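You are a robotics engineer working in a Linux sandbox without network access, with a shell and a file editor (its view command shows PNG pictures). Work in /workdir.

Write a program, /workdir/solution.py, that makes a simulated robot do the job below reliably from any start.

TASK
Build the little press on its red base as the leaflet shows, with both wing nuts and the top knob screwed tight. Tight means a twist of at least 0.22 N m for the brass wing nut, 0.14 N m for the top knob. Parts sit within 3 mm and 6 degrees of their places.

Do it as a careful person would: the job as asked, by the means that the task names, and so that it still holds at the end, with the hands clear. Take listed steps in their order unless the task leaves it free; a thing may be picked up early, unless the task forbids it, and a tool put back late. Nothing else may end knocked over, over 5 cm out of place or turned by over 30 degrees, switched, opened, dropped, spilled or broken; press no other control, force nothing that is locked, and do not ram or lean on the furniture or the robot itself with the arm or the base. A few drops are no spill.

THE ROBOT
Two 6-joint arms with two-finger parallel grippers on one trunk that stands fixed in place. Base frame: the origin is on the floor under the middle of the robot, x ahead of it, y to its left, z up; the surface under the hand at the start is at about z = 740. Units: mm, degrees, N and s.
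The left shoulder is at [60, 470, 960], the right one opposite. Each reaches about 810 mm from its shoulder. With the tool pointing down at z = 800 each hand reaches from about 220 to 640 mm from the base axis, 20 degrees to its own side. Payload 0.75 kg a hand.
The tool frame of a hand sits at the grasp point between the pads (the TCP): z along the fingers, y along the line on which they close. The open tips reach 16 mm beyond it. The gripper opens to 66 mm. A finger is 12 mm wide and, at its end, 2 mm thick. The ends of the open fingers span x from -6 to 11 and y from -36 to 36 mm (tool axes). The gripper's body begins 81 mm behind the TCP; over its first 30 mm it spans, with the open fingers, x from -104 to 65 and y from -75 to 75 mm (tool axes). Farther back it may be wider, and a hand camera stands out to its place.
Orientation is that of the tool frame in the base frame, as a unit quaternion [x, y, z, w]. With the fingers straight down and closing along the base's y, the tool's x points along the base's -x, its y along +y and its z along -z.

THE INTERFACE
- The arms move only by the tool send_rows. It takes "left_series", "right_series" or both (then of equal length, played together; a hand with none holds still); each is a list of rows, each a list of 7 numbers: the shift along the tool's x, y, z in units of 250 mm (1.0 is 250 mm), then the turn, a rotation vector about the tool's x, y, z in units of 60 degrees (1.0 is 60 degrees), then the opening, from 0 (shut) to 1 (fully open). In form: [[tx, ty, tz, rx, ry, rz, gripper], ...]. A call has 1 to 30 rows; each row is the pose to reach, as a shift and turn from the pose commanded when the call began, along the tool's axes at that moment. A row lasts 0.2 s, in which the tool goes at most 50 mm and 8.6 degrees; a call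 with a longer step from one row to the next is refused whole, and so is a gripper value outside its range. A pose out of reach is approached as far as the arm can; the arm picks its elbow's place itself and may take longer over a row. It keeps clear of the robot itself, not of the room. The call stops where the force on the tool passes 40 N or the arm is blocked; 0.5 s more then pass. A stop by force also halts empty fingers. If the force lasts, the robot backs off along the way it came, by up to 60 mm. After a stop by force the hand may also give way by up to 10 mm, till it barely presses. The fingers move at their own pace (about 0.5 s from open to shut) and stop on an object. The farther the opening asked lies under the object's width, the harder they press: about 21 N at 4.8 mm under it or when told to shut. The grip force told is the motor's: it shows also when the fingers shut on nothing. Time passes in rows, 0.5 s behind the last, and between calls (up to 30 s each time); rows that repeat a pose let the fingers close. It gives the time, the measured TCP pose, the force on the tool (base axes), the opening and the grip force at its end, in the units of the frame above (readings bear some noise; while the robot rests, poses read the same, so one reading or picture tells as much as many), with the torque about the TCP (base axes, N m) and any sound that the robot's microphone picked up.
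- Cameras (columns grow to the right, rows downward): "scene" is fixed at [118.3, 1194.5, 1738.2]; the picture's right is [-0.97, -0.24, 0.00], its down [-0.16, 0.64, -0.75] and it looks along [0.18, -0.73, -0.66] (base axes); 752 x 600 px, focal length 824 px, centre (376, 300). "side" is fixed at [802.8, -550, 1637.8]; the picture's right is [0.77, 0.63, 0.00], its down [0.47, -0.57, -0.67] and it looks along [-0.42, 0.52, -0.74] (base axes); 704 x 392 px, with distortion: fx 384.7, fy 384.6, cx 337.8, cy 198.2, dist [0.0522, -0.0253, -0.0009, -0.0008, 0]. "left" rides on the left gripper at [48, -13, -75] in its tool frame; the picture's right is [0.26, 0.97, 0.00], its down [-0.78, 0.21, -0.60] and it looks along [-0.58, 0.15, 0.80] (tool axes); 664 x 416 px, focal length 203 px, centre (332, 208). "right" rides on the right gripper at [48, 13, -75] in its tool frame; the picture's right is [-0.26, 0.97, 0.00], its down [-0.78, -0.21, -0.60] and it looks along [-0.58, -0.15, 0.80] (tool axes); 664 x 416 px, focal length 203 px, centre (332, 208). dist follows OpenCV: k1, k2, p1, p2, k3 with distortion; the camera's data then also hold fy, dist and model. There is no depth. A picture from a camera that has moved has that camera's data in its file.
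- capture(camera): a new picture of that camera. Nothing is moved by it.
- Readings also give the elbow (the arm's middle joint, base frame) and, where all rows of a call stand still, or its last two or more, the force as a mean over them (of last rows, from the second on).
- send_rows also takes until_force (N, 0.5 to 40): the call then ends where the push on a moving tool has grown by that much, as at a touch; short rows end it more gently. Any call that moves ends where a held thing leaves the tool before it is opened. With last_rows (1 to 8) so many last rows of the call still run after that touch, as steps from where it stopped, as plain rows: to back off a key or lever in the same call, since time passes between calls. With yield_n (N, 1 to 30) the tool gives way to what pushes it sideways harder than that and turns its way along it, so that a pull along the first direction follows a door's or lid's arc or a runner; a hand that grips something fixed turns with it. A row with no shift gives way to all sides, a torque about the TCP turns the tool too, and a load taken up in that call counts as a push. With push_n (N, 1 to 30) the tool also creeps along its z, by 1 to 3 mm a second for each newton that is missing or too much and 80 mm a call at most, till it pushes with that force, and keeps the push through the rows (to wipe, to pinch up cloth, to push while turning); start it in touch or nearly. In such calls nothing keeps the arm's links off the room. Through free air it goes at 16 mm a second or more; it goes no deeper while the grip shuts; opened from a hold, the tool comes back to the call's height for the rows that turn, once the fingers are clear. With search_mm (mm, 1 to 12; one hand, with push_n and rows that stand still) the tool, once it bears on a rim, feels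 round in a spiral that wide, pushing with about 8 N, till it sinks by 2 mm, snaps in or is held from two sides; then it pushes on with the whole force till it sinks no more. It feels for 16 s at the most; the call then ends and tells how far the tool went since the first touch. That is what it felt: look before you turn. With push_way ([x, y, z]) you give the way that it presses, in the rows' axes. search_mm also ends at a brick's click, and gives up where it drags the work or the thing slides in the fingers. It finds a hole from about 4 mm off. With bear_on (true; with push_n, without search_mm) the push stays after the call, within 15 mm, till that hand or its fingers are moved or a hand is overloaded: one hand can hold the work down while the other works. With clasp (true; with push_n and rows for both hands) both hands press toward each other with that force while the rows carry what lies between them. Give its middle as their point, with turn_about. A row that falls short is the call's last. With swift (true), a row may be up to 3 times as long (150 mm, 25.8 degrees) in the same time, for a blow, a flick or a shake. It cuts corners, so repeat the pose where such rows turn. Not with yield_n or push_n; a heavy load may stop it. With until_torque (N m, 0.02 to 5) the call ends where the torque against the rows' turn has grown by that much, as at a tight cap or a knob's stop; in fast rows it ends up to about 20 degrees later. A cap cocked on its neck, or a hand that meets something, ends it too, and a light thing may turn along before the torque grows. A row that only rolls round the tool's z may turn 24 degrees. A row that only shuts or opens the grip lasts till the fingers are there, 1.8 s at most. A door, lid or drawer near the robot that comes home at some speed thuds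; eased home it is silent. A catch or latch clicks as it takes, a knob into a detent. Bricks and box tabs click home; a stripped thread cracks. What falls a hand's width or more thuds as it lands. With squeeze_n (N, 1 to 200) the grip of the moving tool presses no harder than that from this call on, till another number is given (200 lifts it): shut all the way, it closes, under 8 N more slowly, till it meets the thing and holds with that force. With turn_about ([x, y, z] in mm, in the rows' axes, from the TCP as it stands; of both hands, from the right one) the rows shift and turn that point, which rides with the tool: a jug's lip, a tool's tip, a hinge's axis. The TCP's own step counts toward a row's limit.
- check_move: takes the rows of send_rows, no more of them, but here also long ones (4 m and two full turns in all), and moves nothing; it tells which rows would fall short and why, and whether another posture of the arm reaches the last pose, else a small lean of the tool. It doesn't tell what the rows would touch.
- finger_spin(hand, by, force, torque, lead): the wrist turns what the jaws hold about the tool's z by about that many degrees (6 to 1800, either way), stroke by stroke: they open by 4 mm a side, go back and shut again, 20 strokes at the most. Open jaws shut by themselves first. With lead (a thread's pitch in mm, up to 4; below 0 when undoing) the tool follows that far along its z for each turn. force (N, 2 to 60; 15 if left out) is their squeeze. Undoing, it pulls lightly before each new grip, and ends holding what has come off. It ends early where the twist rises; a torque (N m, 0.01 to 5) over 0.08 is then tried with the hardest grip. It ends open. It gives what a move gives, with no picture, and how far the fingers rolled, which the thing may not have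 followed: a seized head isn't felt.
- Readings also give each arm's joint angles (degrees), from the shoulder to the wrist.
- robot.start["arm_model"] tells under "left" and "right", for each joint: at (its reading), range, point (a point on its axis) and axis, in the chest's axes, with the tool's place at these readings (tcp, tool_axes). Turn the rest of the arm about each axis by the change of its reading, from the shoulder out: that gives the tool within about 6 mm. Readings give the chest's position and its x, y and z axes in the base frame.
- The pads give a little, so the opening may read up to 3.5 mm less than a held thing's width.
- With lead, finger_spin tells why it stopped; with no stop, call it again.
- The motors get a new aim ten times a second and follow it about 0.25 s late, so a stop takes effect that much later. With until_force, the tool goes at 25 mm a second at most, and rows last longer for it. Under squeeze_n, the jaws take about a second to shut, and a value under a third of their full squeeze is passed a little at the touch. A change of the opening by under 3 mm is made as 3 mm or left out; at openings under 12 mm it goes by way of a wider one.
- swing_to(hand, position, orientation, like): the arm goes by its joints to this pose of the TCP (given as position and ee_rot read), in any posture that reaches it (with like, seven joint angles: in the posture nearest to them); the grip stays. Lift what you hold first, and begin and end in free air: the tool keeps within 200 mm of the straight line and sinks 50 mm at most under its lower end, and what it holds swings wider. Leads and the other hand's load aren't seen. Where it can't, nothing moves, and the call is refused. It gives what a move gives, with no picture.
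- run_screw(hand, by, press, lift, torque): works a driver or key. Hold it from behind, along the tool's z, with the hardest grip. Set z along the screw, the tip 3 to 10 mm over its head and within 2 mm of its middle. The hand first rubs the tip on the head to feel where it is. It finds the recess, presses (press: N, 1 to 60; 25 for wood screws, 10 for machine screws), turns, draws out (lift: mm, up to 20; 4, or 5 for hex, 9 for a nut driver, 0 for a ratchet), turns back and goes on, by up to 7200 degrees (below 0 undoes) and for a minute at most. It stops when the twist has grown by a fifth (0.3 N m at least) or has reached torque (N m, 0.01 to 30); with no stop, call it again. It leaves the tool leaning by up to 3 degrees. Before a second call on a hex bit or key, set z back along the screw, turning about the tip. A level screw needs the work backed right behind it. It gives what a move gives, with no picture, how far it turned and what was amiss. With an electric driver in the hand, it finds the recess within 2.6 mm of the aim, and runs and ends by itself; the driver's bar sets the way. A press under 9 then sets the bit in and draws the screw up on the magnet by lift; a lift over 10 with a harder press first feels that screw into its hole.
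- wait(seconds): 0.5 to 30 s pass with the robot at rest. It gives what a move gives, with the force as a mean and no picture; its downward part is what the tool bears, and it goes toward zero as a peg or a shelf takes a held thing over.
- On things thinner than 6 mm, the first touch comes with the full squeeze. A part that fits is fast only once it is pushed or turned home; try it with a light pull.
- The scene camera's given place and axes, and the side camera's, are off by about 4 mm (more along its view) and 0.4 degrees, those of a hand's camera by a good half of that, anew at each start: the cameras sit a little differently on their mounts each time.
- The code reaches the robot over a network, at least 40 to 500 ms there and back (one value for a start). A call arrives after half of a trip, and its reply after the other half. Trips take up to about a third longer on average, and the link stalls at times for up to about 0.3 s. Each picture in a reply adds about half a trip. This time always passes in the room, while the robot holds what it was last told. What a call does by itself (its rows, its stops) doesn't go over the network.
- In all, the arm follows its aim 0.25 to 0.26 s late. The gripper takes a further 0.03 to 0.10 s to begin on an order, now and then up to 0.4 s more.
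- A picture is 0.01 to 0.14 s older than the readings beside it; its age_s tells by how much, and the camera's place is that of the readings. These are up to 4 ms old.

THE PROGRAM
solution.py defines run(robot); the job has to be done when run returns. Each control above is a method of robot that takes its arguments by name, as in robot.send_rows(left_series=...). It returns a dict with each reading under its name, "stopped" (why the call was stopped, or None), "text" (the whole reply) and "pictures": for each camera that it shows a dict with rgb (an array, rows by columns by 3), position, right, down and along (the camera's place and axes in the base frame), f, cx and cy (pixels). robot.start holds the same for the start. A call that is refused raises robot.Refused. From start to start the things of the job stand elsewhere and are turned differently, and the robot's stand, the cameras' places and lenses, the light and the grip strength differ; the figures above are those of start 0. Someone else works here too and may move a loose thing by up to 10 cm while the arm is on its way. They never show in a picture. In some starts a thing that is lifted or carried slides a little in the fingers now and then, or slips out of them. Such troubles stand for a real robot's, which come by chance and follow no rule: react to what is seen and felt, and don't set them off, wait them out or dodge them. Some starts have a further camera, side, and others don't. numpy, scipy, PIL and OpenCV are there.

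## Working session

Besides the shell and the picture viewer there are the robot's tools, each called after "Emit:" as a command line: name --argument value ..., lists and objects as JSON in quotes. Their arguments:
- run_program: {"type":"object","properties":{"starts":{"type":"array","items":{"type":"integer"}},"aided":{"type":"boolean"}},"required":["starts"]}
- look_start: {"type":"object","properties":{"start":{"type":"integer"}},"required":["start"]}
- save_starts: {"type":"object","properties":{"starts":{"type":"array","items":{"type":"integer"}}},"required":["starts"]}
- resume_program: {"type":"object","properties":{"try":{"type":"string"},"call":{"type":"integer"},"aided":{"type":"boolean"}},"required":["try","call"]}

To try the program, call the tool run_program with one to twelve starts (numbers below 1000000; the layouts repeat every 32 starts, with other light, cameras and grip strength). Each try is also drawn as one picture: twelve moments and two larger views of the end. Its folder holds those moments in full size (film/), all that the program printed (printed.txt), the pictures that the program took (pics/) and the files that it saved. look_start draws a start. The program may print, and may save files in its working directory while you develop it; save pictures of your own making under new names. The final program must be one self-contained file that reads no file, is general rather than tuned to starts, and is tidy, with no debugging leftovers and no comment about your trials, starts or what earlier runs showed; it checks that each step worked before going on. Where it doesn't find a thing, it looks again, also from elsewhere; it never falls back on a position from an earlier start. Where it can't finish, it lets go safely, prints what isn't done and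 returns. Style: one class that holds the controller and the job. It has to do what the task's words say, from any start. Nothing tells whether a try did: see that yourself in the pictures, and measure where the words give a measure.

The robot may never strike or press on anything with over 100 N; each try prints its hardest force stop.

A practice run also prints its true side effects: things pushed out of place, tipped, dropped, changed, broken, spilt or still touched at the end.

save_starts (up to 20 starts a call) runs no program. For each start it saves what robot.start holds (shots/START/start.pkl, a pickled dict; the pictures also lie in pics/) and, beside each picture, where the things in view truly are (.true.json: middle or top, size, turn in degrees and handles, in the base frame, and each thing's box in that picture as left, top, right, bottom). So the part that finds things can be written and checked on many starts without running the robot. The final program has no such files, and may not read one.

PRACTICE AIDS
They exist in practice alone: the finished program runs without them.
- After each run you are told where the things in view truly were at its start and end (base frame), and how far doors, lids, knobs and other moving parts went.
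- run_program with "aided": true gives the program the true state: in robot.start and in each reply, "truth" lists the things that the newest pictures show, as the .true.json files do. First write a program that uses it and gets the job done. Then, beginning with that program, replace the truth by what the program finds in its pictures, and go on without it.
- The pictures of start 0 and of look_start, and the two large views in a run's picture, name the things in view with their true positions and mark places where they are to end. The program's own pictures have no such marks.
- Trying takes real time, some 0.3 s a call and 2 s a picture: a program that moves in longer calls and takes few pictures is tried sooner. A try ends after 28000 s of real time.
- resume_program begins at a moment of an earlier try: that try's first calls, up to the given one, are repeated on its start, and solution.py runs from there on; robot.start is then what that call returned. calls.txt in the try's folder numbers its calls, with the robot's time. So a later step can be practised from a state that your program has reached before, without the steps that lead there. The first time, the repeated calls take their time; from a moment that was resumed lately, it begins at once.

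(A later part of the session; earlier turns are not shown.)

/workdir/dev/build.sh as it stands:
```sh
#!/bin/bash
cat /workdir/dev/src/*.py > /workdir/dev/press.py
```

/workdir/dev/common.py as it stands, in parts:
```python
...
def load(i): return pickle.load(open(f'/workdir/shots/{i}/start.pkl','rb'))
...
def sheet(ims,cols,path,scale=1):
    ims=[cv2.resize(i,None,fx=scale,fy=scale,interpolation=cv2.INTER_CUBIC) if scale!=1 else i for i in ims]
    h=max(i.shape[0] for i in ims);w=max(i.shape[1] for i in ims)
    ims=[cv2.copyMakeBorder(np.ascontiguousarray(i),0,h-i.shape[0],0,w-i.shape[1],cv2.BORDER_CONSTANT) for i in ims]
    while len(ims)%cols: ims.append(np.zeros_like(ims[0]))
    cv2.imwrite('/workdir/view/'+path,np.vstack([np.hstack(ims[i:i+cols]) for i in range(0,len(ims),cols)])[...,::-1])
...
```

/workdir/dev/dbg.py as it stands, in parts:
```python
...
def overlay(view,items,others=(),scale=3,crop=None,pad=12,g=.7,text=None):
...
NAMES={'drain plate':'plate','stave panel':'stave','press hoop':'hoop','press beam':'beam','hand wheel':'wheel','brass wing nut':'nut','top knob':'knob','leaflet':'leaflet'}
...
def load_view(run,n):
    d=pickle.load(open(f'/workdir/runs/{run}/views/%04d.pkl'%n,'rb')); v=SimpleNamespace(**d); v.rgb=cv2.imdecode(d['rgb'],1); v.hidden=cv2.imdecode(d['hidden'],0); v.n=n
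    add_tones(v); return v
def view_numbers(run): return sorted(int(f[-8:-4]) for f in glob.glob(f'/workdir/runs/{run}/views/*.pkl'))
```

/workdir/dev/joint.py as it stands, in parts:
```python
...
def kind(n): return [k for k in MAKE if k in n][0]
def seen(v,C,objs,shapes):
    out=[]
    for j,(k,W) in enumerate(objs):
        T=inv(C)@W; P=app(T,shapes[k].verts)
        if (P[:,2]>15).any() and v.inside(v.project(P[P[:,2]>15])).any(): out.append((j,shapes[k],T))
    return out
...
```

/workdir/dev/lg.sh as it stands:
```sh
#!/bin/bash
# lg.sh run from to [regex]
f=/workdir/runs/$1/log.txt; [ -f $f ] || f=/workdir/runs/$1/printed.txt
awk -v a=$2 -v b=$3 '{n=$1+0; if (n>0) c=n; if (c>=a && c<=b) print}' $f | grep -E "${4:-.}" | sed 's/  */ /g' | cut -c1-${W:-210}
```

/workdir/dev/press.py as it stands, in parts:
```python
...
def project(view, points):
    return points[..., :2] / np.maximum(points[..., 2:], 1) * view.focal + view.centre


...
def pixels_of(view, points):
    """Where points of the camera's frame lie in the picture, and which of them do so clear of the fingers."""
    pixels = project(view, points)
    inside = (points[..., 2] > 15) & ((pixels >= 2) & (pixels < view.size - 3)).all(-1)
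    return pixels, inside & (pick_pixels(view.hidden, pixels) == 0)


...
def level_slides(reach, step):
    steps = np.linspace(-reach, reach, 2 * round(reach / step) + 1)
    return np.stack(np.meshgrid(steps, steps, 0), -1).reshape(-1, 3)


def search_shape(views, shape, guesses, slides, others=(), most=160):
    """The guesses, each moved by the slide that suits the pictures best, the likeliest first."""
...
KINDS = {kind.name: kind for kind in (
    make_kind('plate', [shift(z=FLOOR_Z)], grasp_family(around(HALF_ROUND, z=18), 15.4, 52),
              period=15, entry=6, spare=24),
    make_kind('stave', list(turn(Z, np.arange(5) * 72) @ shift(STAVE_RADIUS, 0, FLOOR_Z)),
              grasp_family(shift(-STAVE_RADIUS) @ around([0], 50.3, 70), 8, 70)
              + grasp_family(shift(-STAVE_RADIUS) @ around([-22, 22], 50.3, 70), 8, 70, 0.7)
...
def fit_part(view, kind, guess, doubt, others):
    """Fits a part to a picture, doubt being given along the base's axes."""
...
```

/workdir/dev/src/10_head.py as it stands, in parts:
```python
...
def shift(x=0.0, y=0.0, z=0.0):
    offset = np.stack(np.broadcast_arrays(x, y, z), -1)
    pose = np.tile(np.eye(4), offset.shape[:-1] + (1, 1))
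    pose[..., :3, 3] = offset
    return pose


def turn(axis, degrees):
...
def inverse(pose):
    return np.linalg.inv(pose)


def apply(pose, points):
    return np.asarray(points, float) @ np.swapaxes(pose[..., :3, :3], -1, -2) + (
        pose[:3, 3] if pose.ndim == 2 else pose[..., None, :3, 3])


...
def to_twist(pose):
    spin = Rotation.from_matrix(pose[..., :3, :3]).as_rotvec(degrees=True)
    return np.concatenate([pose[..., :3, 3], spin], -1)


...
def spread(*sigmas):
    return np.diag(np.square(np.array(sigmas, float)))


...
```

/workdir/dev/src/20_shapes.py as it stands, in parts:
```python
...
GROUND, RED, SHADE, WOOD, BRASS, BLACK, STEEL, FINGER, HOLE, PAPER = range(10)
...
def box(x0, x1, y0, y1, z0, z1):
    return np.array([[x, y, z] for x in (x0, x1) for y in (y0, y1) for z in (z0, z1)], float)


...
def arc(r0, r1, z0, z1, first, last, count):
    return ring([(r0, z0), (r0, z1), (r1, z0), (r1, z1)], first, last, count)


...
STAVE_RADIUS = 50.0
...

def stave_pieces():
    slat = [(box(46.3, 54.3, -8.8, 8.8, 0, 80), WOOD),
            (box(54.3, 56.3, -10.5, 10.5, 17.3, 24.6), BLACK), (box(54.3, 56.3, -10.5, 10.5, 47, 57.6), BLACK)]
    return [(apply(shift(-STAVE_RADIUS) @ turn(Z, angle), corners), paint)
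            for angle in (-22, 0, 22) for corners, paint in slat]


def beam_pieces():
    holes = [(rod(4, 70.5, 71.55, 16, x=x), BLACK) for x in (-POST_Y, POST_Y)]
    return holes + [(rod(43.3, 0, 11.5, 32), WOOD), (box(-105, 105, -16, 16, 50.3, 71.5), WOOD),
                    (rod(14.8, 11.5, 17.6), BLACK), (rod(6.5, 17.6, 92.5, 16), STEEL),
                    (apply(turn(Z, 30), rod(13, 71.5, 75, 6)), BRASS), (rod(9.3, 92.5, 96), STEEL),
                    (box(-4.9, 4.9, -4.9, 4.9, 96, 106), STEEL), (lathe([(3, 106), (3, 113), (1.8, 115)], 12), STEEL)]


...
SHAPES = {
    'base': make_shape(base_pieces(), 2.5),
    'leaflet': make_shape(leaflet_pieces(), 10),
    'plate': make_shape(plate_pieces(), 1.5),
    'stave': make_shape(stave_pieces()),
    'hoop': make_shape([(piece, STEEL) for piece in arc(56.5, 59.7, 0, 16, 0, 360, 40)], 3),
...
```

View /workdir/view/a.png

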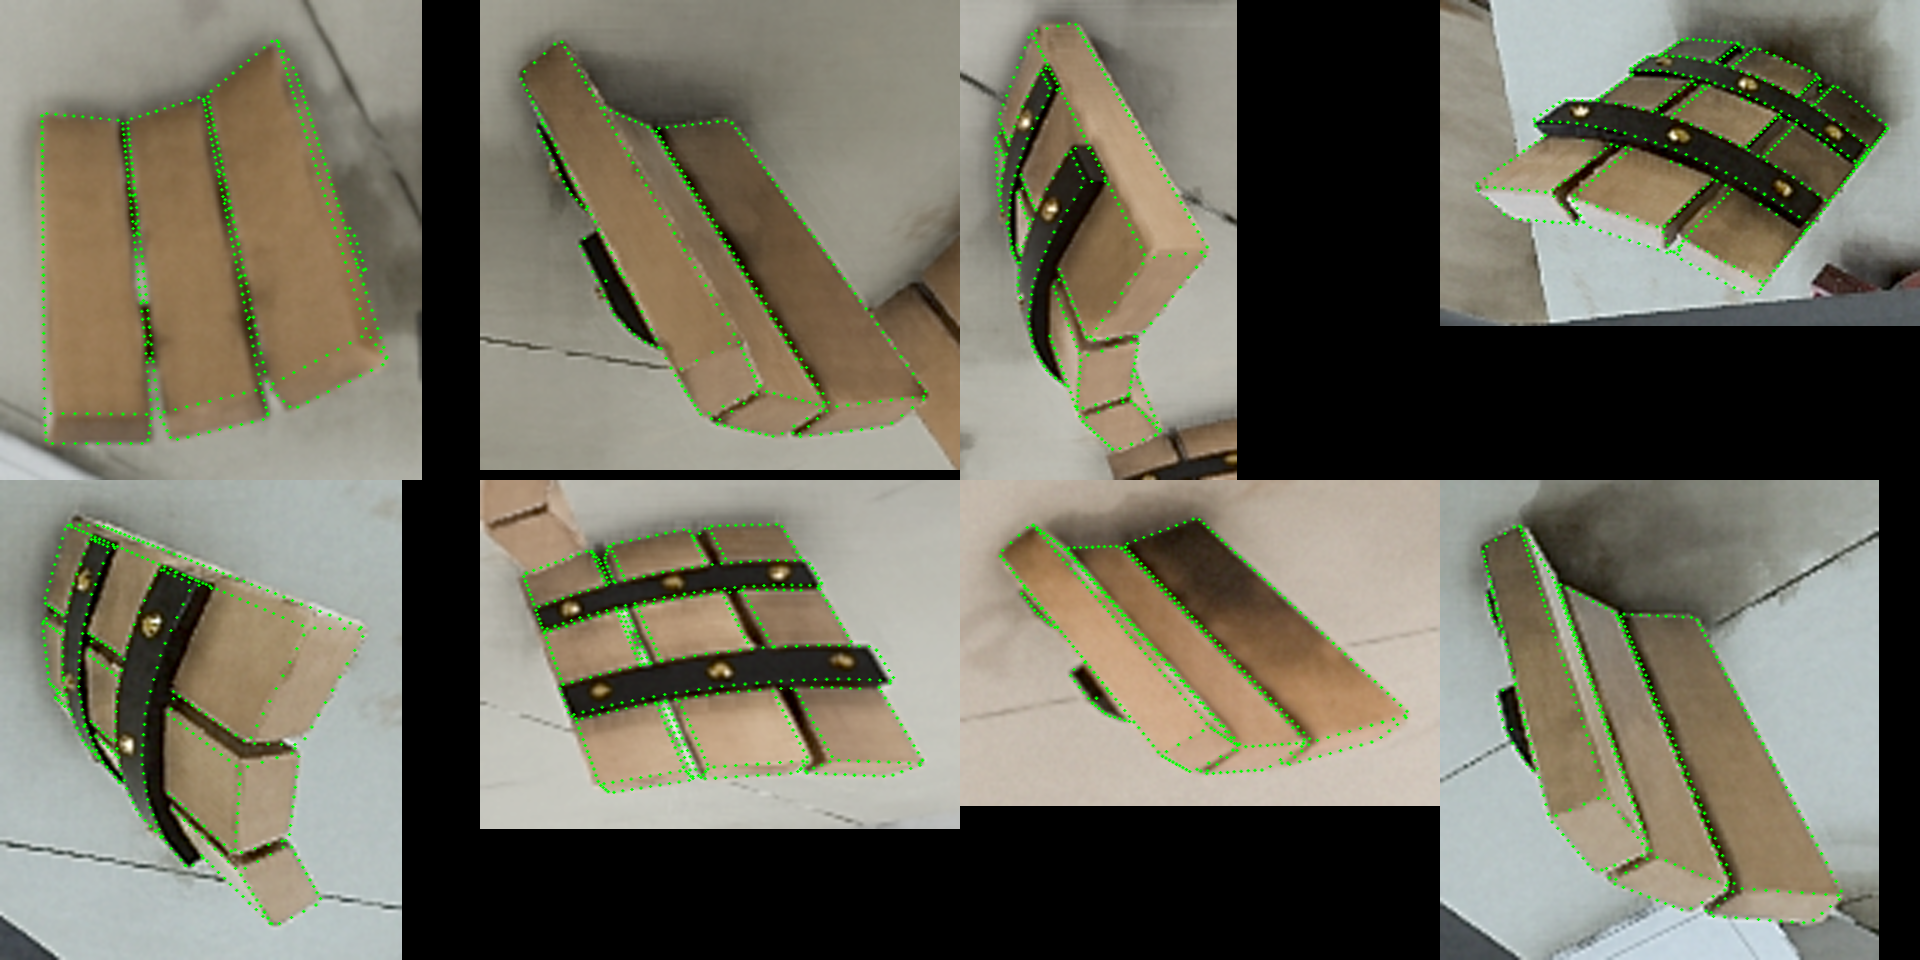

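```bash
cd /workdir/dev; python - <<'E'
s=open('src/20_shapes.py').read()
a=s.index('def stave_pieces'); b=s.index('def beam_pieces')
s=s[:a]+'''def stave_pieces():
    slats = [(apply(turn(Z, angle), box(45.8, 54, -8.6, 8.6, 0, 80)), WOOD) for angle in (-22.6, 0, 22.6)]
    bands = arc(53.7, 56, 15.5, 24.6, -31.3, 31.3, 6) + arc(53.7, 58.2, 47, 57.8, -31.4, 31.4, 6)
    return [(corners - (STAVE_RADIUS, 0, 0), paint) for corners, paint in slats + [(band, BLACK) for band in bands]]


'''+s[b:]
open('src/20_shapes.py','w').write(s)
E
./build.sh; cat > lips.py <<'E'
from dbg import *
ims=[]; c=[]
for run in ['022_start4','022_start8','022_start10','022_start2','022_start5','022_start1']:
    for n in view_numbers(run)[:70]:
        d=pickle.load(open(f'/workdir/runs/{run}/views/%04d.pkl'%n,'rb')); v=SimpleNamespace(**d); v.hidden=cv2.imdecode(d['hidden'],0)
        b=[f[2] for f in v.fits if f[0]=='base']
        if not v.side or not b or n>140: continue
        for a in range(0,360,72):
          for sg in(1,-1):
            P=b[0]@turn(Z,a+sg*26)@shift(50,0,18); q=apply(inverse(v.pose),P[:3,3][None]); u,ok=pixels_of(v,q)
            e=(inverse(P)@v.pose)[:3,3]; el=np.degrees(np.arctan2(e[2],np.hypot(*e[:2]))); az=np.degrees(np.arctan2(e[1]*sg,e[0]))
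            if ok[0] and v.hidden[max(int(u[0,1])-25,0):int(u[0,1])+25,max(int(u[0,0])-25,0):int(u[0,0])+25].sum()==0 and (u[0]>35).all() and (u[0]<v.size-35).all() and abs(az-90)<30: c.append((q[0,2]+el*1.5,run,n,b[0],u[0],el,az))
c.sort(key=lambda x:x[0]); seen=set()
for d,run,n,B,u,el,az in c:
    if (run,n) in seen: continue
    seen.add((run,n)); v=load_view(run,n); u=u.astype(int); crop=(u[0]-32,u[1]-32,u[0]+32,u[1]+32)
    ims+=[overlay(v,[],(),400,crop,g=.5,text='%s %d el%d az%d'%(run[-2:],n,el,az)),overlay(v,[(SHAPES['base'],B)],(),400,crop,g=.5)]
    if len(seen)==6: break
sheet(ims,4,'a.png')
E
python lips.py
```

```text
(no output)
```

View /workdir/view/a.png

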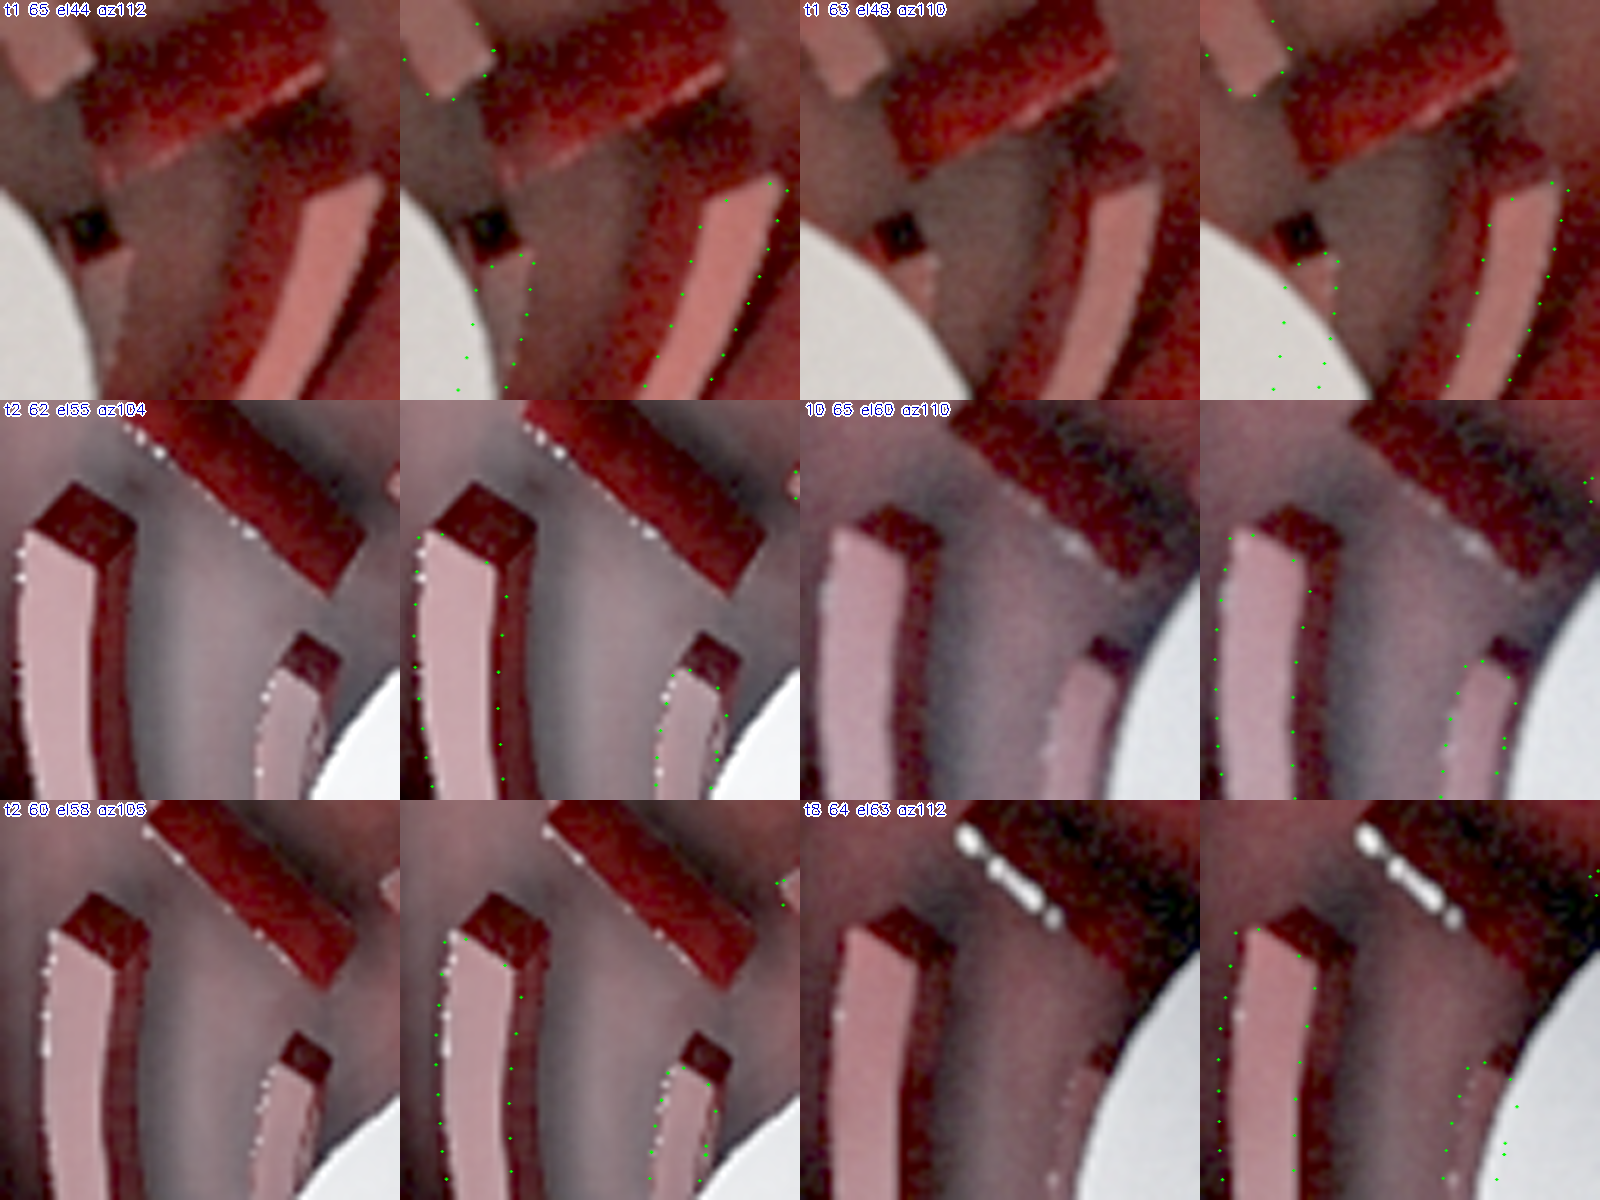

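```bash
cd /workdir/dev; W=250 ./lg.sh 022_start5 220 237 "" | grep -v "base error"; echo; W=250 ./lg.sh 022_start8 254 275 "" | grep -v "base error"; echo;  W=250 ./lg.sh 022_start1 118 143 "" | grep -v "base error"; echo;  W=330 ./lg.sh 022_start1 279 297 "" | grep -v "base error"
```

```text
221 428s fit stave q0.59 w87 [526.4 122.7 756.3 y-116 t1] moved [-0.8 -0.5 -0.8 0.1 0.4 0.3] true [523 130 797] y-115 t1 z[757 838]
221 428s in hand [ 1.2 0. 0.7 -0.5 -0.1 -0.2]
221 428s < pick_up True
221 428s > fit_in 
223 434s fit stave q0.55 w87 [420.6 -85.0 786.9 y-144 t0] moved [-0.3 -0.2 0.1 -0. 0.2 0.1] true [418 -78 828] y-143 t0 z[788 868]
223 434s in hand [ 1.4 0. 0.5 -0.6 -0. -0.2]
225 436s fit stave q0.53 w82 [423.2 -86.1 770.5 y-144 t0] moved [-0.1 0.2 0. 0.1 0.1 0.1] true [421 -80 812] y-143 t0 z[772 852]
225 436s in hand [ 1.3 0. 0.6 -0.8 -0.1 -0.3]
225 436s settle [-0.2 0.2 -0.1] elbow 38
233 445s lower (0.2 0.6 14.2|4) (0.4 1.1 10.2|3) (0.0 1.6 5.6|2) (0.3 1.2 3.9|3) (0.6 0.2 2.9|9) (0.8 -0.2 0.6|5) (0.9 -0.2 -0.5|6) (1.0 -0.3 -0.6|10) [ 0.4 0.2 -0. ]
235 448s gap 24 -> 23.9 force 0.0
237 449s fit stave q0.58 w124 [421.6 -80.6 757.7 y-144 t1] moved [-1.6 -5.4 4.2 -0.4 -0.1 -0.2] true [422 -79 794] y-144 t0 z[754 834]
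237 449s seat off [-1.8 5.3 4.2]
237 449s !! fit_in it does not sit right
stave: it does not sit right
237 449s > withdraw 

254 490s gap 0 -> 8.0 force 33.4
256 491s fit stave q0.48 w70 [288.0 383.2 759.5 y-32 t0] moved [ 0.3 1.1 -0.7 0.2 0.1 0. ] true [290 393 798] y-31 t1 z[758 839]
256 491s in hand [-0.4 -0. 1.8 0.5 -0.6 0. ]
256 491s < pick_up True
256 491s > fit_in 
258 498s fit stave q0.54 w81 [370.8 -83.5 782.7 y-144 t5] moved [-1.7 -3. -5.9 -4.9 2.2 0.2] true [373 -80 825] y-142 t4 z[783 867]
258 498s in hand [-2.8 0.1 6.7 0.3 4.8 -0.2]
260 501s fit stave q0.52 w81 [368.9 -83.5 763.5 y-144 t0] moved [-0. -0.1 0.3 0.1 -0.1 0. ] true [371 -77 806] y-143 t1 z[765 846]
260 501s in hand [-2.6 0.1 6.4 0.3 4.6 -0.2]
263 505s settle (-0.1 2.4 -4.0|-1) (0.8 0.7 -3.4|1) (0.1 0.1 -3.5|-0) [ 0.1 -0.3 -0.2] elbow 53
271 513s lower (0.3 -0.5 10.2|2) (0.8 -1.5 10.2|3) (0.8 -1.2 8.0|3) (-0.6 0.2 3.6|1) (-0.2 0.8 2.0|1) (-0.6 1.0 -0.6|3) (0.0 0.2 -1.8|6) (0.2 -0.4 -1.9|7) [ 0.3 -0.4 -0. ]
273 516s gap 24 -> 24.0 force 0.0
275 517s fit stave q0.51 w142 [367.3 -81.8 759.3 y-144 t1] moved [-1. -4.2 5.4 0.5 -0.2 0.3] true [372 -79 794] y-143 t0 z[754 834]
275 517s seat off [-1.7 3.9 5.4]
275 517s !! fit_in it does not sit right
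stave: it does not sit right
275 517s > withdraw 

118 259s gap 0 -> 8.3 force 33.0
120 260s fit stave q0.60 w126 [445.6 181.6 757.8 y-11 t1] moved [-1. -0.4 -0.4 -0.8 0.8 -1.6] true [438 188 798] y-11 t1 z[758 838]
120 260s in hand [ 0.5 -0.1 -0. 1. -1.5 1. ]
120 260s < pick_up True
120 260s > fit_in 
123 270s fit stave q0.52 w105 [462.3 -57.0 786.3 y-0 t1] moved [-0.4 1. 0.2 0.5 0.3 -0.1] true [456 -52 826] y-1 t1 z[785 867]
123 270s in hand [ 0.8 -0.1 -0.4 1.2 -1. 0.9]
125 272s fit stave q0.46 w96 [463.9 -56.4 768.7 y0 t0] moved [-0.2 0.2 -0. 0.1 0.2 0. ] true [457 -52 809] y0 t0 z[768 849]
125 272s in hand [ 0.9 -0.1 -0.4 1.3 -0.9 0.8]
131 280s settle (-0.2 1.1 -2.9|2) (-0.3 1.2 -4.3|0) (-0.2 1.3 -4.4|-0) (-0.9 -0.8 -3.7|2) (-0.7 -1.3 -3.6|2) (1.0 0.1 -4.3|0) [ 0.2 -0.1 -0.3] elbow 40
135 285s lower (0.9 1.2 7.1|1) (0.5 -0.2 7.4|1) (0.2 0.0 6.5|3) (0.7 -0.9 6.5|6) [ 0.6 -0.1 -0. ]
136 289s wiggle sank 2.0
139 292s lower (1.1 0.4 3.9|4) (0.7 0.8 0.5|4) (1.1 0.5 0.3|7) [ 0.5 -0.2 0.2]
141 295s gap 24 -> 24.3 force 0.1
143 297s fit stave q0.53 w134 [465.6 -61.0 751.8 y-1 t1] moved [ 0.1 -3.5 -2.2 -1. -0.1 -1.4] true [458 -51 794] y0 t0 z[754 834]
143 297s seat off [ 0.1 -3.5 -2.2]
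143 297s !! fit_in it does not sit right
stave: it does not sit right
143 297s > withdraw 

279 554s fit stave q0.50 w138 [443.2 303.0 757.2 y-38 t1] moved [ 0.3 -0.1 -0.1 -0.7 -0.1 -0.2] true [434 312 797] y-38 t1 z[757 838]
279 554s in hand [ 1.3 0.1 -0.5 -0.6 -1.1 0.3]
279 554s < pick_up True
279 554s > fit_in 
281 560s fit stave q0.41 w120 [463.1 -58.0 786.1 y-0 t0] moved [-0.2 0.6 0.2 0.2 0.1 0. ] true [455 -52 826] y-1 t1 z[786 866]
281 560s in hand [ 1.5 0.1 -0.9 -0.5 -0.8 0.2]
283 563s fit stave q0.40 w117 [464.5 -61.1 775.9 y0 t2] moved [-0.4 -1.2 -0.2 -0.7 0.3 -0. ] true [457 -53 816] y0 t1 z[776 856]
283 563s in hand [ 1.3 0.1 -0.5 -0.2 -1.5 0.1]
297 582s settle (-0.8 -4.3 8.0|8) (-0.6 -4.5 7.7|11) (-0.8 -4.8 7.4|13) S(-1.0 -0.1 8.1) (-0.5 -1.6 7.5|10) (0.4 -3.4 7.2|13) S(-2.7 -1.6 7.0) (-2.1 -2.5 6.4|10) (-1.9 -3.8 5.9|12) S(-3.1 -1.9 5.9) (-3.0 -2.5 5.6|6) (-2.5 -2.9 5.7|11) (-1.8 -4.0 5.3|13) S(0.5 0.6 7.5) [-0.1 -0.1 -0.2] elbow 34
297 582s !! fit_in the hand does not come to rest in its place
stave: the hand does not come to rest in its place
297 582s > withdraw 
```

```bash
cd /workdir/dev; cat > t32.py <<'E'
from dbg import *
v=load_view('022_start1',283); B=[T for k,T in v.bodies if k=='base'][0]
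print(to_twist(inverse(B)@v.tool).round(1),v.gap)
for s in(-1,1):
    print('post top in tool',apply(inverse(v.tool)@B,np.array([[0,s*88,155.],[0,s*88,123.]])).round(0))
for k,T in v.bodies:
    p=apply(inverse(v.tool)@T,SHAPES[k].corners); print(k,T[:3,3].round(0),p.min(0).round(0),p.max(0).round(0))
E
python t32.py; python show.py 022_start1 283 125 full size=900 cols=2
```

```text
[ 50.1  -0.6 117.4 110.2 111.3 -30.2] 8.1
post top in tool [[-94. -51.  11.]
 [-78. -51.  39.]]
post top in tool [[ 59. -50. -76.]
 [ 75. -50. -49.]]
base [416. -58. 740.] [ -96. -146.  -77.] [164.  26. 162.]
plate [416. -58. 754.] [ 17. -89.  63.] [ 87.  -9. 110.]
stave [299. 177. 740.] [ 200. -177.  -98.] [ 290. -156.    0.]
stave [340. 217. 740.] [ 234. -131. -118.] [ 323. -111.  -20.]
stave [465. -61. 776.] [-25. -11. -12.] [63.  8. 86.]
stave [431. -10. 754.] [ 38. -63.  -7.] [100.  -5.  75.]
hoop [ 327. -332.  740.] [-237. -198.  196.] [-125.  -79.  268.]
beam [ 620. -395.  740.] [-363.  111.  154.] [-169.  198.  290.]
nut [ 512. -251.  748.] [-139.   20.  183.] [-108.   60.  204.]
nut [ 326. -200.  748.] [ -92. -150.  159.] [ -60. -111.  180.]
wheel [268. -75. 740.] [   3. -242.   81.] [  85. -152.  133.]
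knob [ 507. -319.  740.] [-190.   28.  206.] [-162.   54.  235.]
stave [463. -17. 746.] [ 15. -40.  65.] [ 94.  27. 120.]
```

View /workdir/view/a.png

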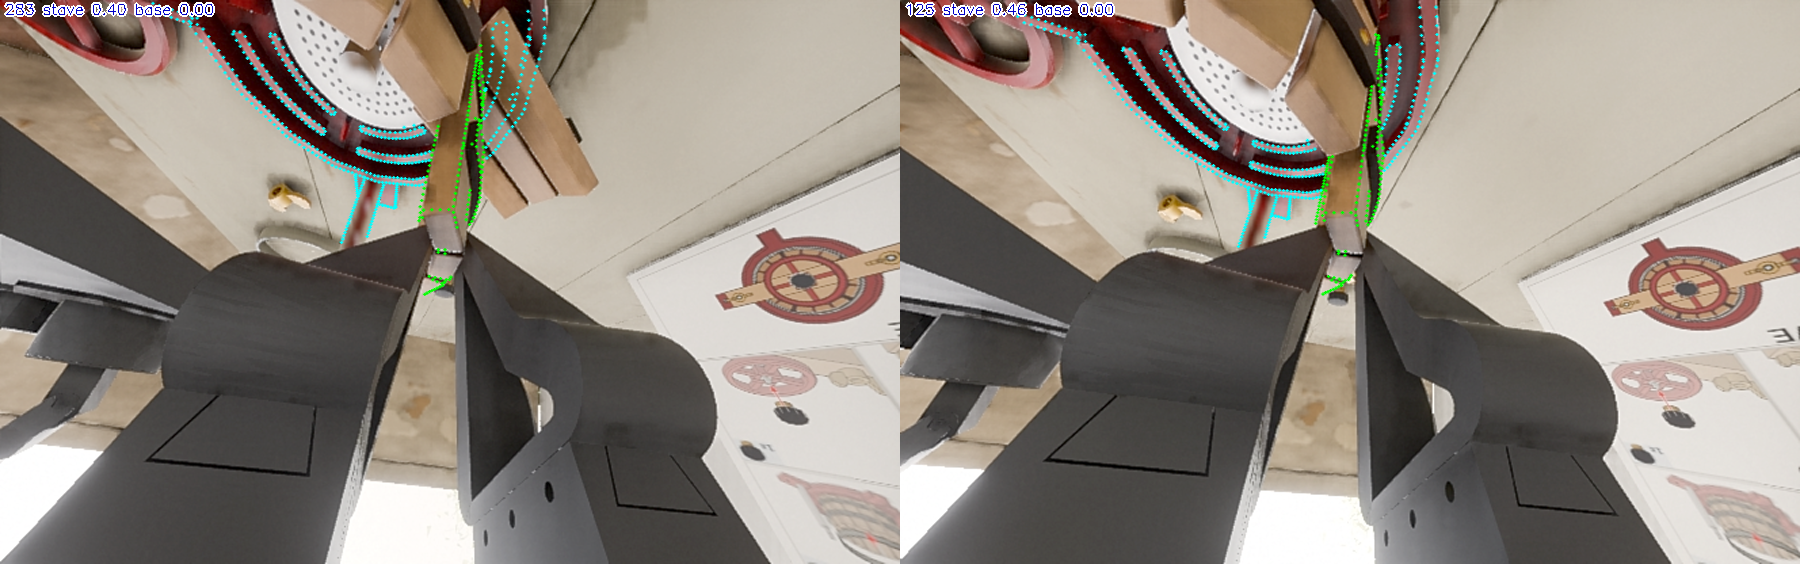

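```bash
cd /workdir/dev
cat > bench.py <<'E'
from dbg import *
import sys
cv2.setNumThreads(1)
def records(runs):
    for run in runs:
        for n in view_numbers(run):
            d=pickle.load(open(f'/workdir/runs/{run}/views/%04d.pkl'%n,'rb'))
            F=[f for f in d['fits'] if f[0]!='base']
            if not F: continue
            mode='held' if d.get('held') else 'seat' if any(f[0]=='base' for f in d['fits']) else 'lying'
            yield run,n,mode,F[0],d
def others_of(d,f):
    return [(SHAPES[k],T) for k,T in d['bodies'] if not(k==f[0] and min(np.abs(T-f[2]).max(),np.abs(T-f[1]).max())<1e-6 or k==f[0] and d.get('held') is None and np.linalg.norm(T[:3,3]-f[2][:3,3])<4)]
def truth_of(d,name,pose):
    c=[t for t in d['truth'] if NAMES.get(t['name'])==name]
    m=apply(pose,KINDS[name].middle)
    return min(c,key=lambda t:np.linalg.norm(t['centre']-m)) if c else None
R22=['022_start%d'%s for s in(1,2,4,5,8,10,6,7,9,11)]
if __name__=='__main__':
  for run,n,mode,f,d in records(R22):
    if mode!='seat': continue
    v=load_view(run,n); kind=KINDS[f[0]]; O=others_of(d,f); t=truth_of(d,f[0],f[1])
    f0=fit_part(v,kind,f[1],spread(.6,.6,.6,.6,.6,1.5),O)
    spins=turn(Z,np.arange(0,180,15)) if kind.name=='nut' else np.eye(4)[None]
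    if kind.name=='nut':
        G=search_shape([v],kind.shape,f[1]@spins,level_slides(1,1),O)[:2]; f0=max([fit_part(v,kind,g,spread(.4,.4,.6,.4,.4,5),O) for g in G],key=lambda x:x.quality)
    A=[fit_part(v,kind,g,spread(2,2,3,3,3,4),O) for g in search_shape([v],kind.shape,[shift(z=u)@f0.pose for u in(0,6,12)],level_slides(5,1),O)]
    print(run[9:],n,f[0],'true z%d t%d'%(t['foot_top_z'][0],t['tilt']),'exp %.0f'%f[1][2,3],'old q%.2f %s'%(f[3],(f[2]-f[1])[:3,3].round(0)),'| tight q%.2f w%d %s'%(f0.quality,f0.weight,(f0.pose-f[1])[:3,3].round(1)),'|',' '.join('q%.2f w%d %s'%(a.quality,a.weight,(a.pose-f[1])[:3,3].round(0).astype(int)) for a in sorted(A,key=lambda a:-a.quality)[:2]))
E
OMP_NUM_THREADS=1 python bench.py
```

```text
1 79 plate true z754 t0 exp 754 old q0.58 [-0.  0.  0.] | tight q0.58 w656 [-0.   0.2  0.4] | q0.59 w665 [0 0 1] q0.58 w657 [0 0 0]
1 108 stave true z754 t0 exp 754 old q0.49 [-0. -1. -0.] | tight q0.56 w161 [-0.4 -0.2 -0.4] | q0.57 w158 [-1  0 -1] q0.53 w159 [-2 -1  1]
1 143 stave true z754 t0 exp 754 old q0.53 [ 0. -4. -2.] | tight q0.57 w121 [-0.   0.  -0.2] | q0.59 w119 [ 0 -1 -1] q0.53 w120 [-1  3  1]
1 378 stave true z754 t0 exp 754 old q0.44 [-0.  0.  1.] | tight q0.53 w80 [-0.1  0.3  0.1] | q0.56 w82 [0 1 5] q0.54 w82 [0 0 1]
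1 405 stave true z754 t0 exp 754 old q0.54 [0. 1. 1.] | tight q0.66 w158 [ 0.2 -0.   0. ] | q0.66 w157 [0 0 0] q0.58 w160 [0 0 4]
1 434 stave true z754 t0 exp 754 old q0.39 [-0.  0. -0.] | tight q0.51 w93 [-0.3  0.1 -0.5] | q0.50 w101 [-2  0  0] q0.47 w102 [-3  0  1]
2 74 plate true z754 t0 exp 753 old q0.64 [ 0. -0.  0.] | tight q0.64 w860 [ 0.3 -0.2  0.3] | q0.64 w859 [0 0 0] q0.64 w859 [0 0 0]
2 103 stave true z754 t0 exp 754 old q0.55 [-1.  0. -1.] | tight q0.64 w156 [-0.2  0.4 -0.5] | q0.66 w151 [ 0  0 -1] q0.63 w156 [0 2 0]
2 178 stave true z754 t0 exp 754 old q0.59 [-0. -0. -0.] | tight q0.68 w122 [-0.4  0.  -0.4] | q0.69 w121 [-1  0  0] q0.63 w130 [-5  0  3]
2 211 stave true z754 t0 exp 754 old q0.57 [-0.  0. -1.] | tight q0.67 w120 [-0.6  0.1 -0.6] | q0.67 w124 [-3  0  0] q0.54 w129 [-3  0  4]
2 319 stave true z754 t0 exp 754 old q0.41 [ 0. -0.  1.] | tight q0.51 w124 [0.2 0.2 0.1] | q0.51 w125 [0 0 0] q0.44 w122 [0 0 6]
4 111 plate true z754 t0 exp 755 old q0.72 [ 0. -0. -0.] | tight q0.72 w891 [ 0.5 -0.1 -0. ] | q0.71 w899 [1 0 0] q0.71 w897 [0 0 0]
4 140 stave true z754 t0 exp 754 old q0.56 [-1.  1.  0.] | tight q0.68 w138 [-0.4  0.5 -0.2] | q0.68 w139 [-1  1  0] q0.64 w139 [0 3 2]
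4 171 stave true z754 t0 exp 754 old q0.59 [-0.  0. -0.] | tight q0.70 w135 [-0.1 -0.1 -0.2] | q0.69 w134 [ 1  0 -1] q0.68 w127 [-5  0  2]
4 203 stave true z754 t0 exp 754 old q0.56 [-2.  0.  6.] | tight q0.63 w82 [ 0.1 -0.1  0.2] | q0.66 w82 [0 0 1] q0.64 w81 [-1  0  5]
4 467 stave true z753 t54 exp 754 old q0.16 [ 0.  0. -0.] | tight q0.19 w117 [ 0.  -0.1  0. ] | q0.23 w112 [-5  0  1] q0.20 w111 [-4  1  7]
4 571 stave true z754 t0 exp 754 old q0.47 [-2.  3. 13.] | tight q0.54 w90 [-0.1 -0.1  0.1] | q0.56 w90 [0 0 2] q0.55 w96 [-2  0  5]
5 79 plate true z754 t0 exp 754 old q0.67 [ 0. -1.  0.] | tight q0.67 w1046 [ 0.3 -0.5  0.2] | q0.68 w1042 [ 0 -1  0] q0.68 w1048 [ 0 -1  0]
5 116 stave true z754 t0 exp 754 old q0.63 [-1. -0.  0.] | tight q0.71 w123 [ 0.2 -0.1  0. ] | q0.72 w124 [0 0 0] q0.69 w122 [ 0 -5  3]
5 146 stave true z754 t0 exp 754 old q0.59 [-0. -1.  0.] | tight q0.65 w126 [-0.2 -0.  -0.2] | q0.66 w125 [-1  0  1] q0.58 w140 [-5  0  5]
5 209 stave true z754 t0 exp 754 old q0.56 [-0.  0.  0.] | tight q0.63 w132 [-0.2  0.  -0.2] | q0.63 w132 [-1  0  0] q0.47 w140 [-2  0 12]
5 237 stave true z754 t0 exp 753 old q0.58 [-2.  5.  4.] | tight q0.67 w130 [-0.   0.2  0. ] | q0.70 w128 [0 1 1] q0.67 w127 [-2  5  3]
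5 527 stave true z762 t0 exp 754 old q0.37 [-6. -6.  7.] | tight q0.15 w204 [ 0.1 -0.1  0.1] | q0.41 w206 [-4 -7 -3] q0.30 w230 [-3 -7  5]
8 76 plate true z754 t0 exp 754 old q0.63 [0. 0. 1.] | tight q0.63 w956 [ 0.2 -0.   0.6] | q0.64 w955 [0 0 1] q0.63 w952 [0 0 1]
8 211 stave true z754 t0 exp 754 old q0.54 [-0. -0. -0.] | tight q0.56 w139 [-0.4  0.1 -0.4] | q0.57 w144 [-3  0  1] q0.50 w152 [-4  0  4]
8 245 stave true z754 t0 exp 754 old q0.62 [-1. -0.  0.] | tight q0.69 w115 [-0.6 -0.2 -0.2] | q0.70 w116 [-1 -1  0] q0.56 w114 [-1  0  6]
8 275 stave true z754 t0 exp 754 old q0.51 [-2.  4.  5.] | tight q0.58 w130 [ 0.1  0.2 -0. ] | q0.60 w133 [-2  3  4] q0.58 w131 [-1  2  1]
8 357 stave true z754 t0 exp 754 old q0.60 [ 0. -2. 10.] | tight q0.71 w80 [-0.1  0.2  0.2] | q0.74 w81 [0 0 1] q0.72 w77 [0 1 5]
8 517 stave true z754 t0 exp 754 old q0.45 [0. 1. 0.] | tight q0.54 w157 [ 0.3  0.4 -0.2] | q0.55 w158 [ 0  1 -1] q0.51 w159 [0 1 2]
10 88 plate true z754 t0 exp 754 old q0.57 [-0.  0.  1.] | tight q0.57 w989 [-0.1  0.5  0.5] | q0.58 w984 [0 1 1] q0.57 w989 [0 0 1]
10 118 stave true z754 t0 exp 754 old q0.59 [-0. -0. -0.] | tight q0.69 w163 [-0.2  0.  -0.3] | q0.69 w161 [-1  0  0] q0.54 w183 [-1  0 13]
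10 149 stave true z754 t0 exp 754 old q0.61 [-1. -0.  1.] | tight q0.70 w116 [-0.   0.1  0.1] | q0.71 w113 [0 0 0] q0.67 w110 [0 0 3]
10 179 stave true z754 t0 exp 754 old q0.48 [ 0.  1. -0.] | tight q0.54 w160 [ 0.3  0.  -0.1] | q0.54 w158 [ 1  0 -1] q0.49 w161 [0 1 2]
10 233 stave true z754 t0 exp 754 old q0.62 [0. 0. 0.] | tight q0.50 w77 [0.2 0.2 0.1] | q0.57 w77 [-1  0  6] q0.56 w77 [-1  0  2]
10 261 stave true z754 t0 exp 754 old q0.64 [ 0. -0.  0.] | tight q0.76 w105 [-0.2  0.1 -0.1] | q0.77 w105 [0 1 0] q0.69 w100 [-2 -4  2]
10 290 hoop true z812 t0 exp 812 old q0.81 [ 1. -0. -1.] | tight q0.72 w65 [ 1.  -0.3 -0.3] | q0.83 w61 [ 1  0 -2] q0.46 w80 [ 5 -3  5]
10 330 beam true z814 t0 exp 814 old q0.71 [-0.  0. -1.] | tight q0.70 w251 [-0.1 -0.  -0.4] | q0.71 w251 [ 0  0 -1] q0.66 w251 [ 0 -1  1]
10 392 nut true z893 t0 exp 893 old q0.55 [-0.  1.  0.] | tight q0.55 w141 [-0.   0.8  0.3] | q0.57 w140 [0 1 1] q0.55 w141 [-1  2  3]
10 394 nut true z893 t0 exp 893 old q0.57 [-1.  0. -0.] | tight q0.58 w99 [-1.   0.1  0.1] | q0.57 w100 [-1  0  0] q0.54 w97 [-3 -1  3]
10 457 nut true z886 t0 exp 885 old q0.50 [-0.  1. -0.] | tight q0.49 w133 [-0.3  0.8 -0.1] | q0.51 w133 [-2  1  5] q0.50 w130 [0 1 0]
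10 525 nut true z893 t0 exp 893 old q0.62 [0. 1. 1.] | tight q0.60 w142 [0.3 0.9 0.3] | q0.64 w142 [0 1 1] q0.64 w142 [-1  0  3]
6 91 beam true z814 t0 exp 814 old q0.53 [-0.  1. -0.] | tight q0.53 w351 [-0.1  0.5 -0. ] | q0.53 w350 [0 1 0] q0.52 w351 [0 1 0]
6 152 nut true z893 t0 exp 893 old q0.63 [-0.  0. -0.] | tight q0.63 w147 [-0.3  0.1 -0.3] | q0.64 w149 [0 0 0] q0.63 w149 [-1  0  1]
6 154 nut true z893 t0 exp 893 old q0.54 [ 0. -0.  0.] | tight q0.54 w112 [ 0.1 -0.2 -0.1] | q0.54 w112 [ 0 -1  1] q0.54 w105 [ 0 -2  3]
6 269 nut true z886 t0 exp 893 old q0.52 [-0. -1. -4.] | tight q0.36 w141 [-1.  -1.7 -0.6] | q0.52 w147 [ 0 -1 -5] q0.38 w139 [-1 -4  4]
6 385 nut true z886 t0 exp 889 old q0.56 [ 0.  1. -2.] | tight q0.52 w105 [0.9 0.2 0. ] | q0.57 w105 [ 0  1 -2] q0.45 w105 [ 2 -1  3]
6 402 nut true z886 t0 exp 885 old q0.61 [-0. -0.  0.] | tight q0.60 w140 [-0.1 -0.2 -0.1] | q0.61 w139 [-1 -1  2] q0.61 w139 [0 0 0]
7 115 beam true z814 t0 exp 814 old q0.70 [-0.  1. -0.] | tight q0.70 w308 [-0.4  0.7 -0.1] | q0.70 w309 [0 1 0] q0.70 w309 [0 1 0]
7 167 nut true z893 t0 exp 893 old q0.60 [1. 0. 1.] | tight q0.57 w140 [0.4 0.2 0.2] | q0.61 w139 [0 1 2] q0.60 w140 [0 2 5]
7 169 nut true z893 t0 exp 893 old q0.66 [-1. -0.  1.] | tight q0.61 w97 [-0.2  0.   0.1] | q0.68 w96 [-1  0  2] q0.67 w98 [-2 -1  3]
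7 231 nut true z886 t0 exp 886 old q0.57 [-2. -0.  4.] | tight q0.56 w133 [0.1 0.2 0.2] | q0.58 w134 [-1  0  4] q0.58 w134 [0 0 1]
7 255 nut true z886 t0 exp 886 old q0.63 [-0. -0.  1.] | tight q0.59 w101 [-0.1  0.   0.3] | q0.65 w100 [-1 -1  2] q0.63 w97 [-1 -1  4]
7 271 nut true z886 t0 exp 886 old q0.63 [-1.  1.  3.] | tight q0.59 w133 [0.1 0.2 0.2] | q0.64 w135 [0 0 2] q0.63 w134 [-1  1  3]
7 349 nut true z893 t0 exp 893 old q0.60 [-1. -0.  4.] | tight q0.52 w136 [ 0.1 -0.1  0.3] | q0.60 w137 [-1  0  4] q0.60 w139 [-1 -1  2]
9 95 beam true z814 t0 exp 814 old q0.68 [1. 0. 1.] | tight q0.69 w299 [0.9 0.3 0.4] | q0.68 w298 [1 0 2] q0.67 w298 [1 0 2]
9 157 nut true z893 t0 exp 893 old q0.49 [0. 1. 2.] | tight q0.44 w141 [0.  0.  0.1] | q0.51 w142 [0 2 4] q0.49 w142 [0 1 2]
9 159 nut true z893 t0 exp 893 old q0.60 [-0.  0.  0.] | tight q0.61 w98 [-0.1  0.2 -0. ] | q0.60 w99 [0 0 0] q0.54 w102 [-1  0  3]
9 230 nut true z886 t0 exp 885 old q0.49 [ 0. -0.  0.] | tight q0.48 w126 [ 0.5  0.2 -0.4] | q0.51 w124 [0 0 0] q0.50 w125 [-1  1  3]
9 295 nut true z893 t0 exp 893 old q0.60 [-0. -0.  1.] | tight q0.58 w142 [-0.2 -0.1  0.1] | q0.61 w142 [-1  0  1] q0.60 w142 [-1  0  3]
9 297 nut true z893 t0 exp 893 old q0.59 [ 0. -1.  1.] | tight q0.56 w99 [ 0.1 -0.2  0.2] | q0.59 w103 [ 0 -1  2] q0.57 w99 [ 0 -2  3]
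9 360 nut true z886 t0 exp 886 old q0.54 [-0. -1.  4.] | tight q0.48 w121 [ 0.6 -0.2 -0.1] | q0.54 w118 [ 0 -1  4] q0.54 w121 [ 0 -1  2]
9 384 nut true z886 t0 exp 886 old q0.52 [ 0. -0.  1.] | tight q0.50 w104 [ 0.2 -0.   0.1] | q0.54 w104 [ 0 -1  2] q0.53 w104 [ 1 -1  4]
9 399 nut true z886 t0 exp 886 old q0.62 [-1. -1.  4.] | tight q0.56 w127 [ 0.3 -0.3  0.2] | q0.61 w125 [-1 -1  4] q0.61 w126 [ 0 -1  2]
9 423 nut true z886 t0 exp 886 old q0.52 [ 0. -0.  1.] | tight q0.48 w104 [ 0.1 -0.1  0.1] | q0.54 w104 [ 0 -1  2] q0.53 w103 [ 0 -1  4]
9 437 nut true z886 t0 exp 886 old q0.63 [-1. -1.  2.] | tight q0.60 w122 [-0.  -0.3  0.1] | q0.64 w120 [-1 -1  2] q0.63 w120 [-1 -1  4]
9 470 wheel true z910 t0 exp 910 old q0.60 [0. 0. 0.] | tight q0.60 w302 [0.4 0.2 0.1] | q0.60 w302 [0 0 0] q0.59 w310 [0 0 0]
11 83 beam true z814 t0 exp 814 old q0.69 [-1.  0.  1.] | tight q0.69 w309 [-0.7  0.   0.3] | q0.68 w309 [-1  0  1] q0.68 w309 [-1  0  1]
11 140 nut true z893 t0 exp 893 old q0.70 [-0. -0.  1.] | tight q0.67 w141 [-0.2 -0.1  0.2] | q0.70 w141 [-1  0  1] q0.70 w141 [-1  0  3]
11 142 nut true z893 t0 exp 893 old q0.61 [ 0. -1.  1.] | tight q0.60 w107 [ 0.1 -0.2  0.1] | q0.64 w107 [ 0 -1  2] q0.62 w109 [ 0 -2  3]
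11 208 nut true z886 t0 exp 886 old q0.63 [-0. -0.  1.] | tight q0.59 w141 [-0.  -0.3  0.6] | q0.62 w141 [0 0 1] q0.60 w140 [-1 -2  4]
11 307 nut true z893 t0 exp 893 old q0.63 [-0.  0.  0.] | tight q0.61 w141 [0.  0.1 0.2] | q0.64 w143 [0 0 1] q0.63 w141 [-1  0  2]
11 309 nut true z893 t0 exp 893 old q0.60 [-0. -2.  4.] | tight q0.55 w101 [-0.2  0.2  0.3] | q0.60 w99 [ 0 -2  5] q0.58 w97 [ 0 -1  2]
11 371 nut true z886 t0 exp 886 old q0.60 [-0. -1.  2.] | tight q0.54 w123 [0.2 0.1 0.3] | q0.61 w120 [-1 -1  4] q0.60 w124 [ 0 -1  2]
11 400 wheel true z910 t0 exp 910 old q0.62 [-0. -0. -0.] | tight q0.63 w310 [-0.4 -0.1 -0.1] | q0.63 w309 [0 0 0] q0.62 w309 [0 0 0]
11 430 knob true z928 t0 exp 928 old q0.71 [-3.  0.  5.] | tight q0.45 w80 [-0.4  0.1 -0.2] | q0.72 w78 [-3  0  6] q0.69 w78 [-2  0  4]
```

```bash
cd /workdir/dev; cat > t33.py <<'E'
from bench import *
ims=[]; C={'nut':[],'knob':[]}
for run,n,mode,f,d in records(R22):
    if f[0] in C:
        t=truth_of(d,f[0],f[2]); dist=(inverse(d['pose'])@f[2])[2,3]; e=(inverse(f[2])@d['pose'])[:3,3]
        C[f[0]].append((run,n,mode,f,t,dist,np.degrees(np.arccos(e[2]/np.linalg.norm(e))),np.degrees(np.arctan2(e[1],e[0]))%180))
pickle.dump(C,open('/tmp/small.pkl','wb'))
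for k in C:
    seen=set()
    for run,n,mode,f,t,dist,pol,az in sorted(C[k],key=lambda c:c[5]):
        key=(int(pol//30),int(az//60)) if k=='nut' else (run,mode)
        if key in seen or (mode=='held' and k=='nut') or f[3]<.4: continue
        seen.add(key); v=load_view(run,n); u=project(v,apply(inverse(v.pose)@f[2],SHAPES[k].corners)); crop=np.r_[np.maximum(u.min(0)-8,0),np.minimum(u.max(0)+8,v.size)].astype(int)
        ims+=[overlay(v,[],(),300,crop,g=.6,text='%s %d p%d'%(run[-2:],n,pol)),overlay(v,[(SHAPES[k],f[2])],(),300,crop,g=.6)]
        if len(seen)==(7 if k=='nut' else 5): break
sheet(ims,6,'a.png')
E
python t33.py
```

```text
(no output)
```

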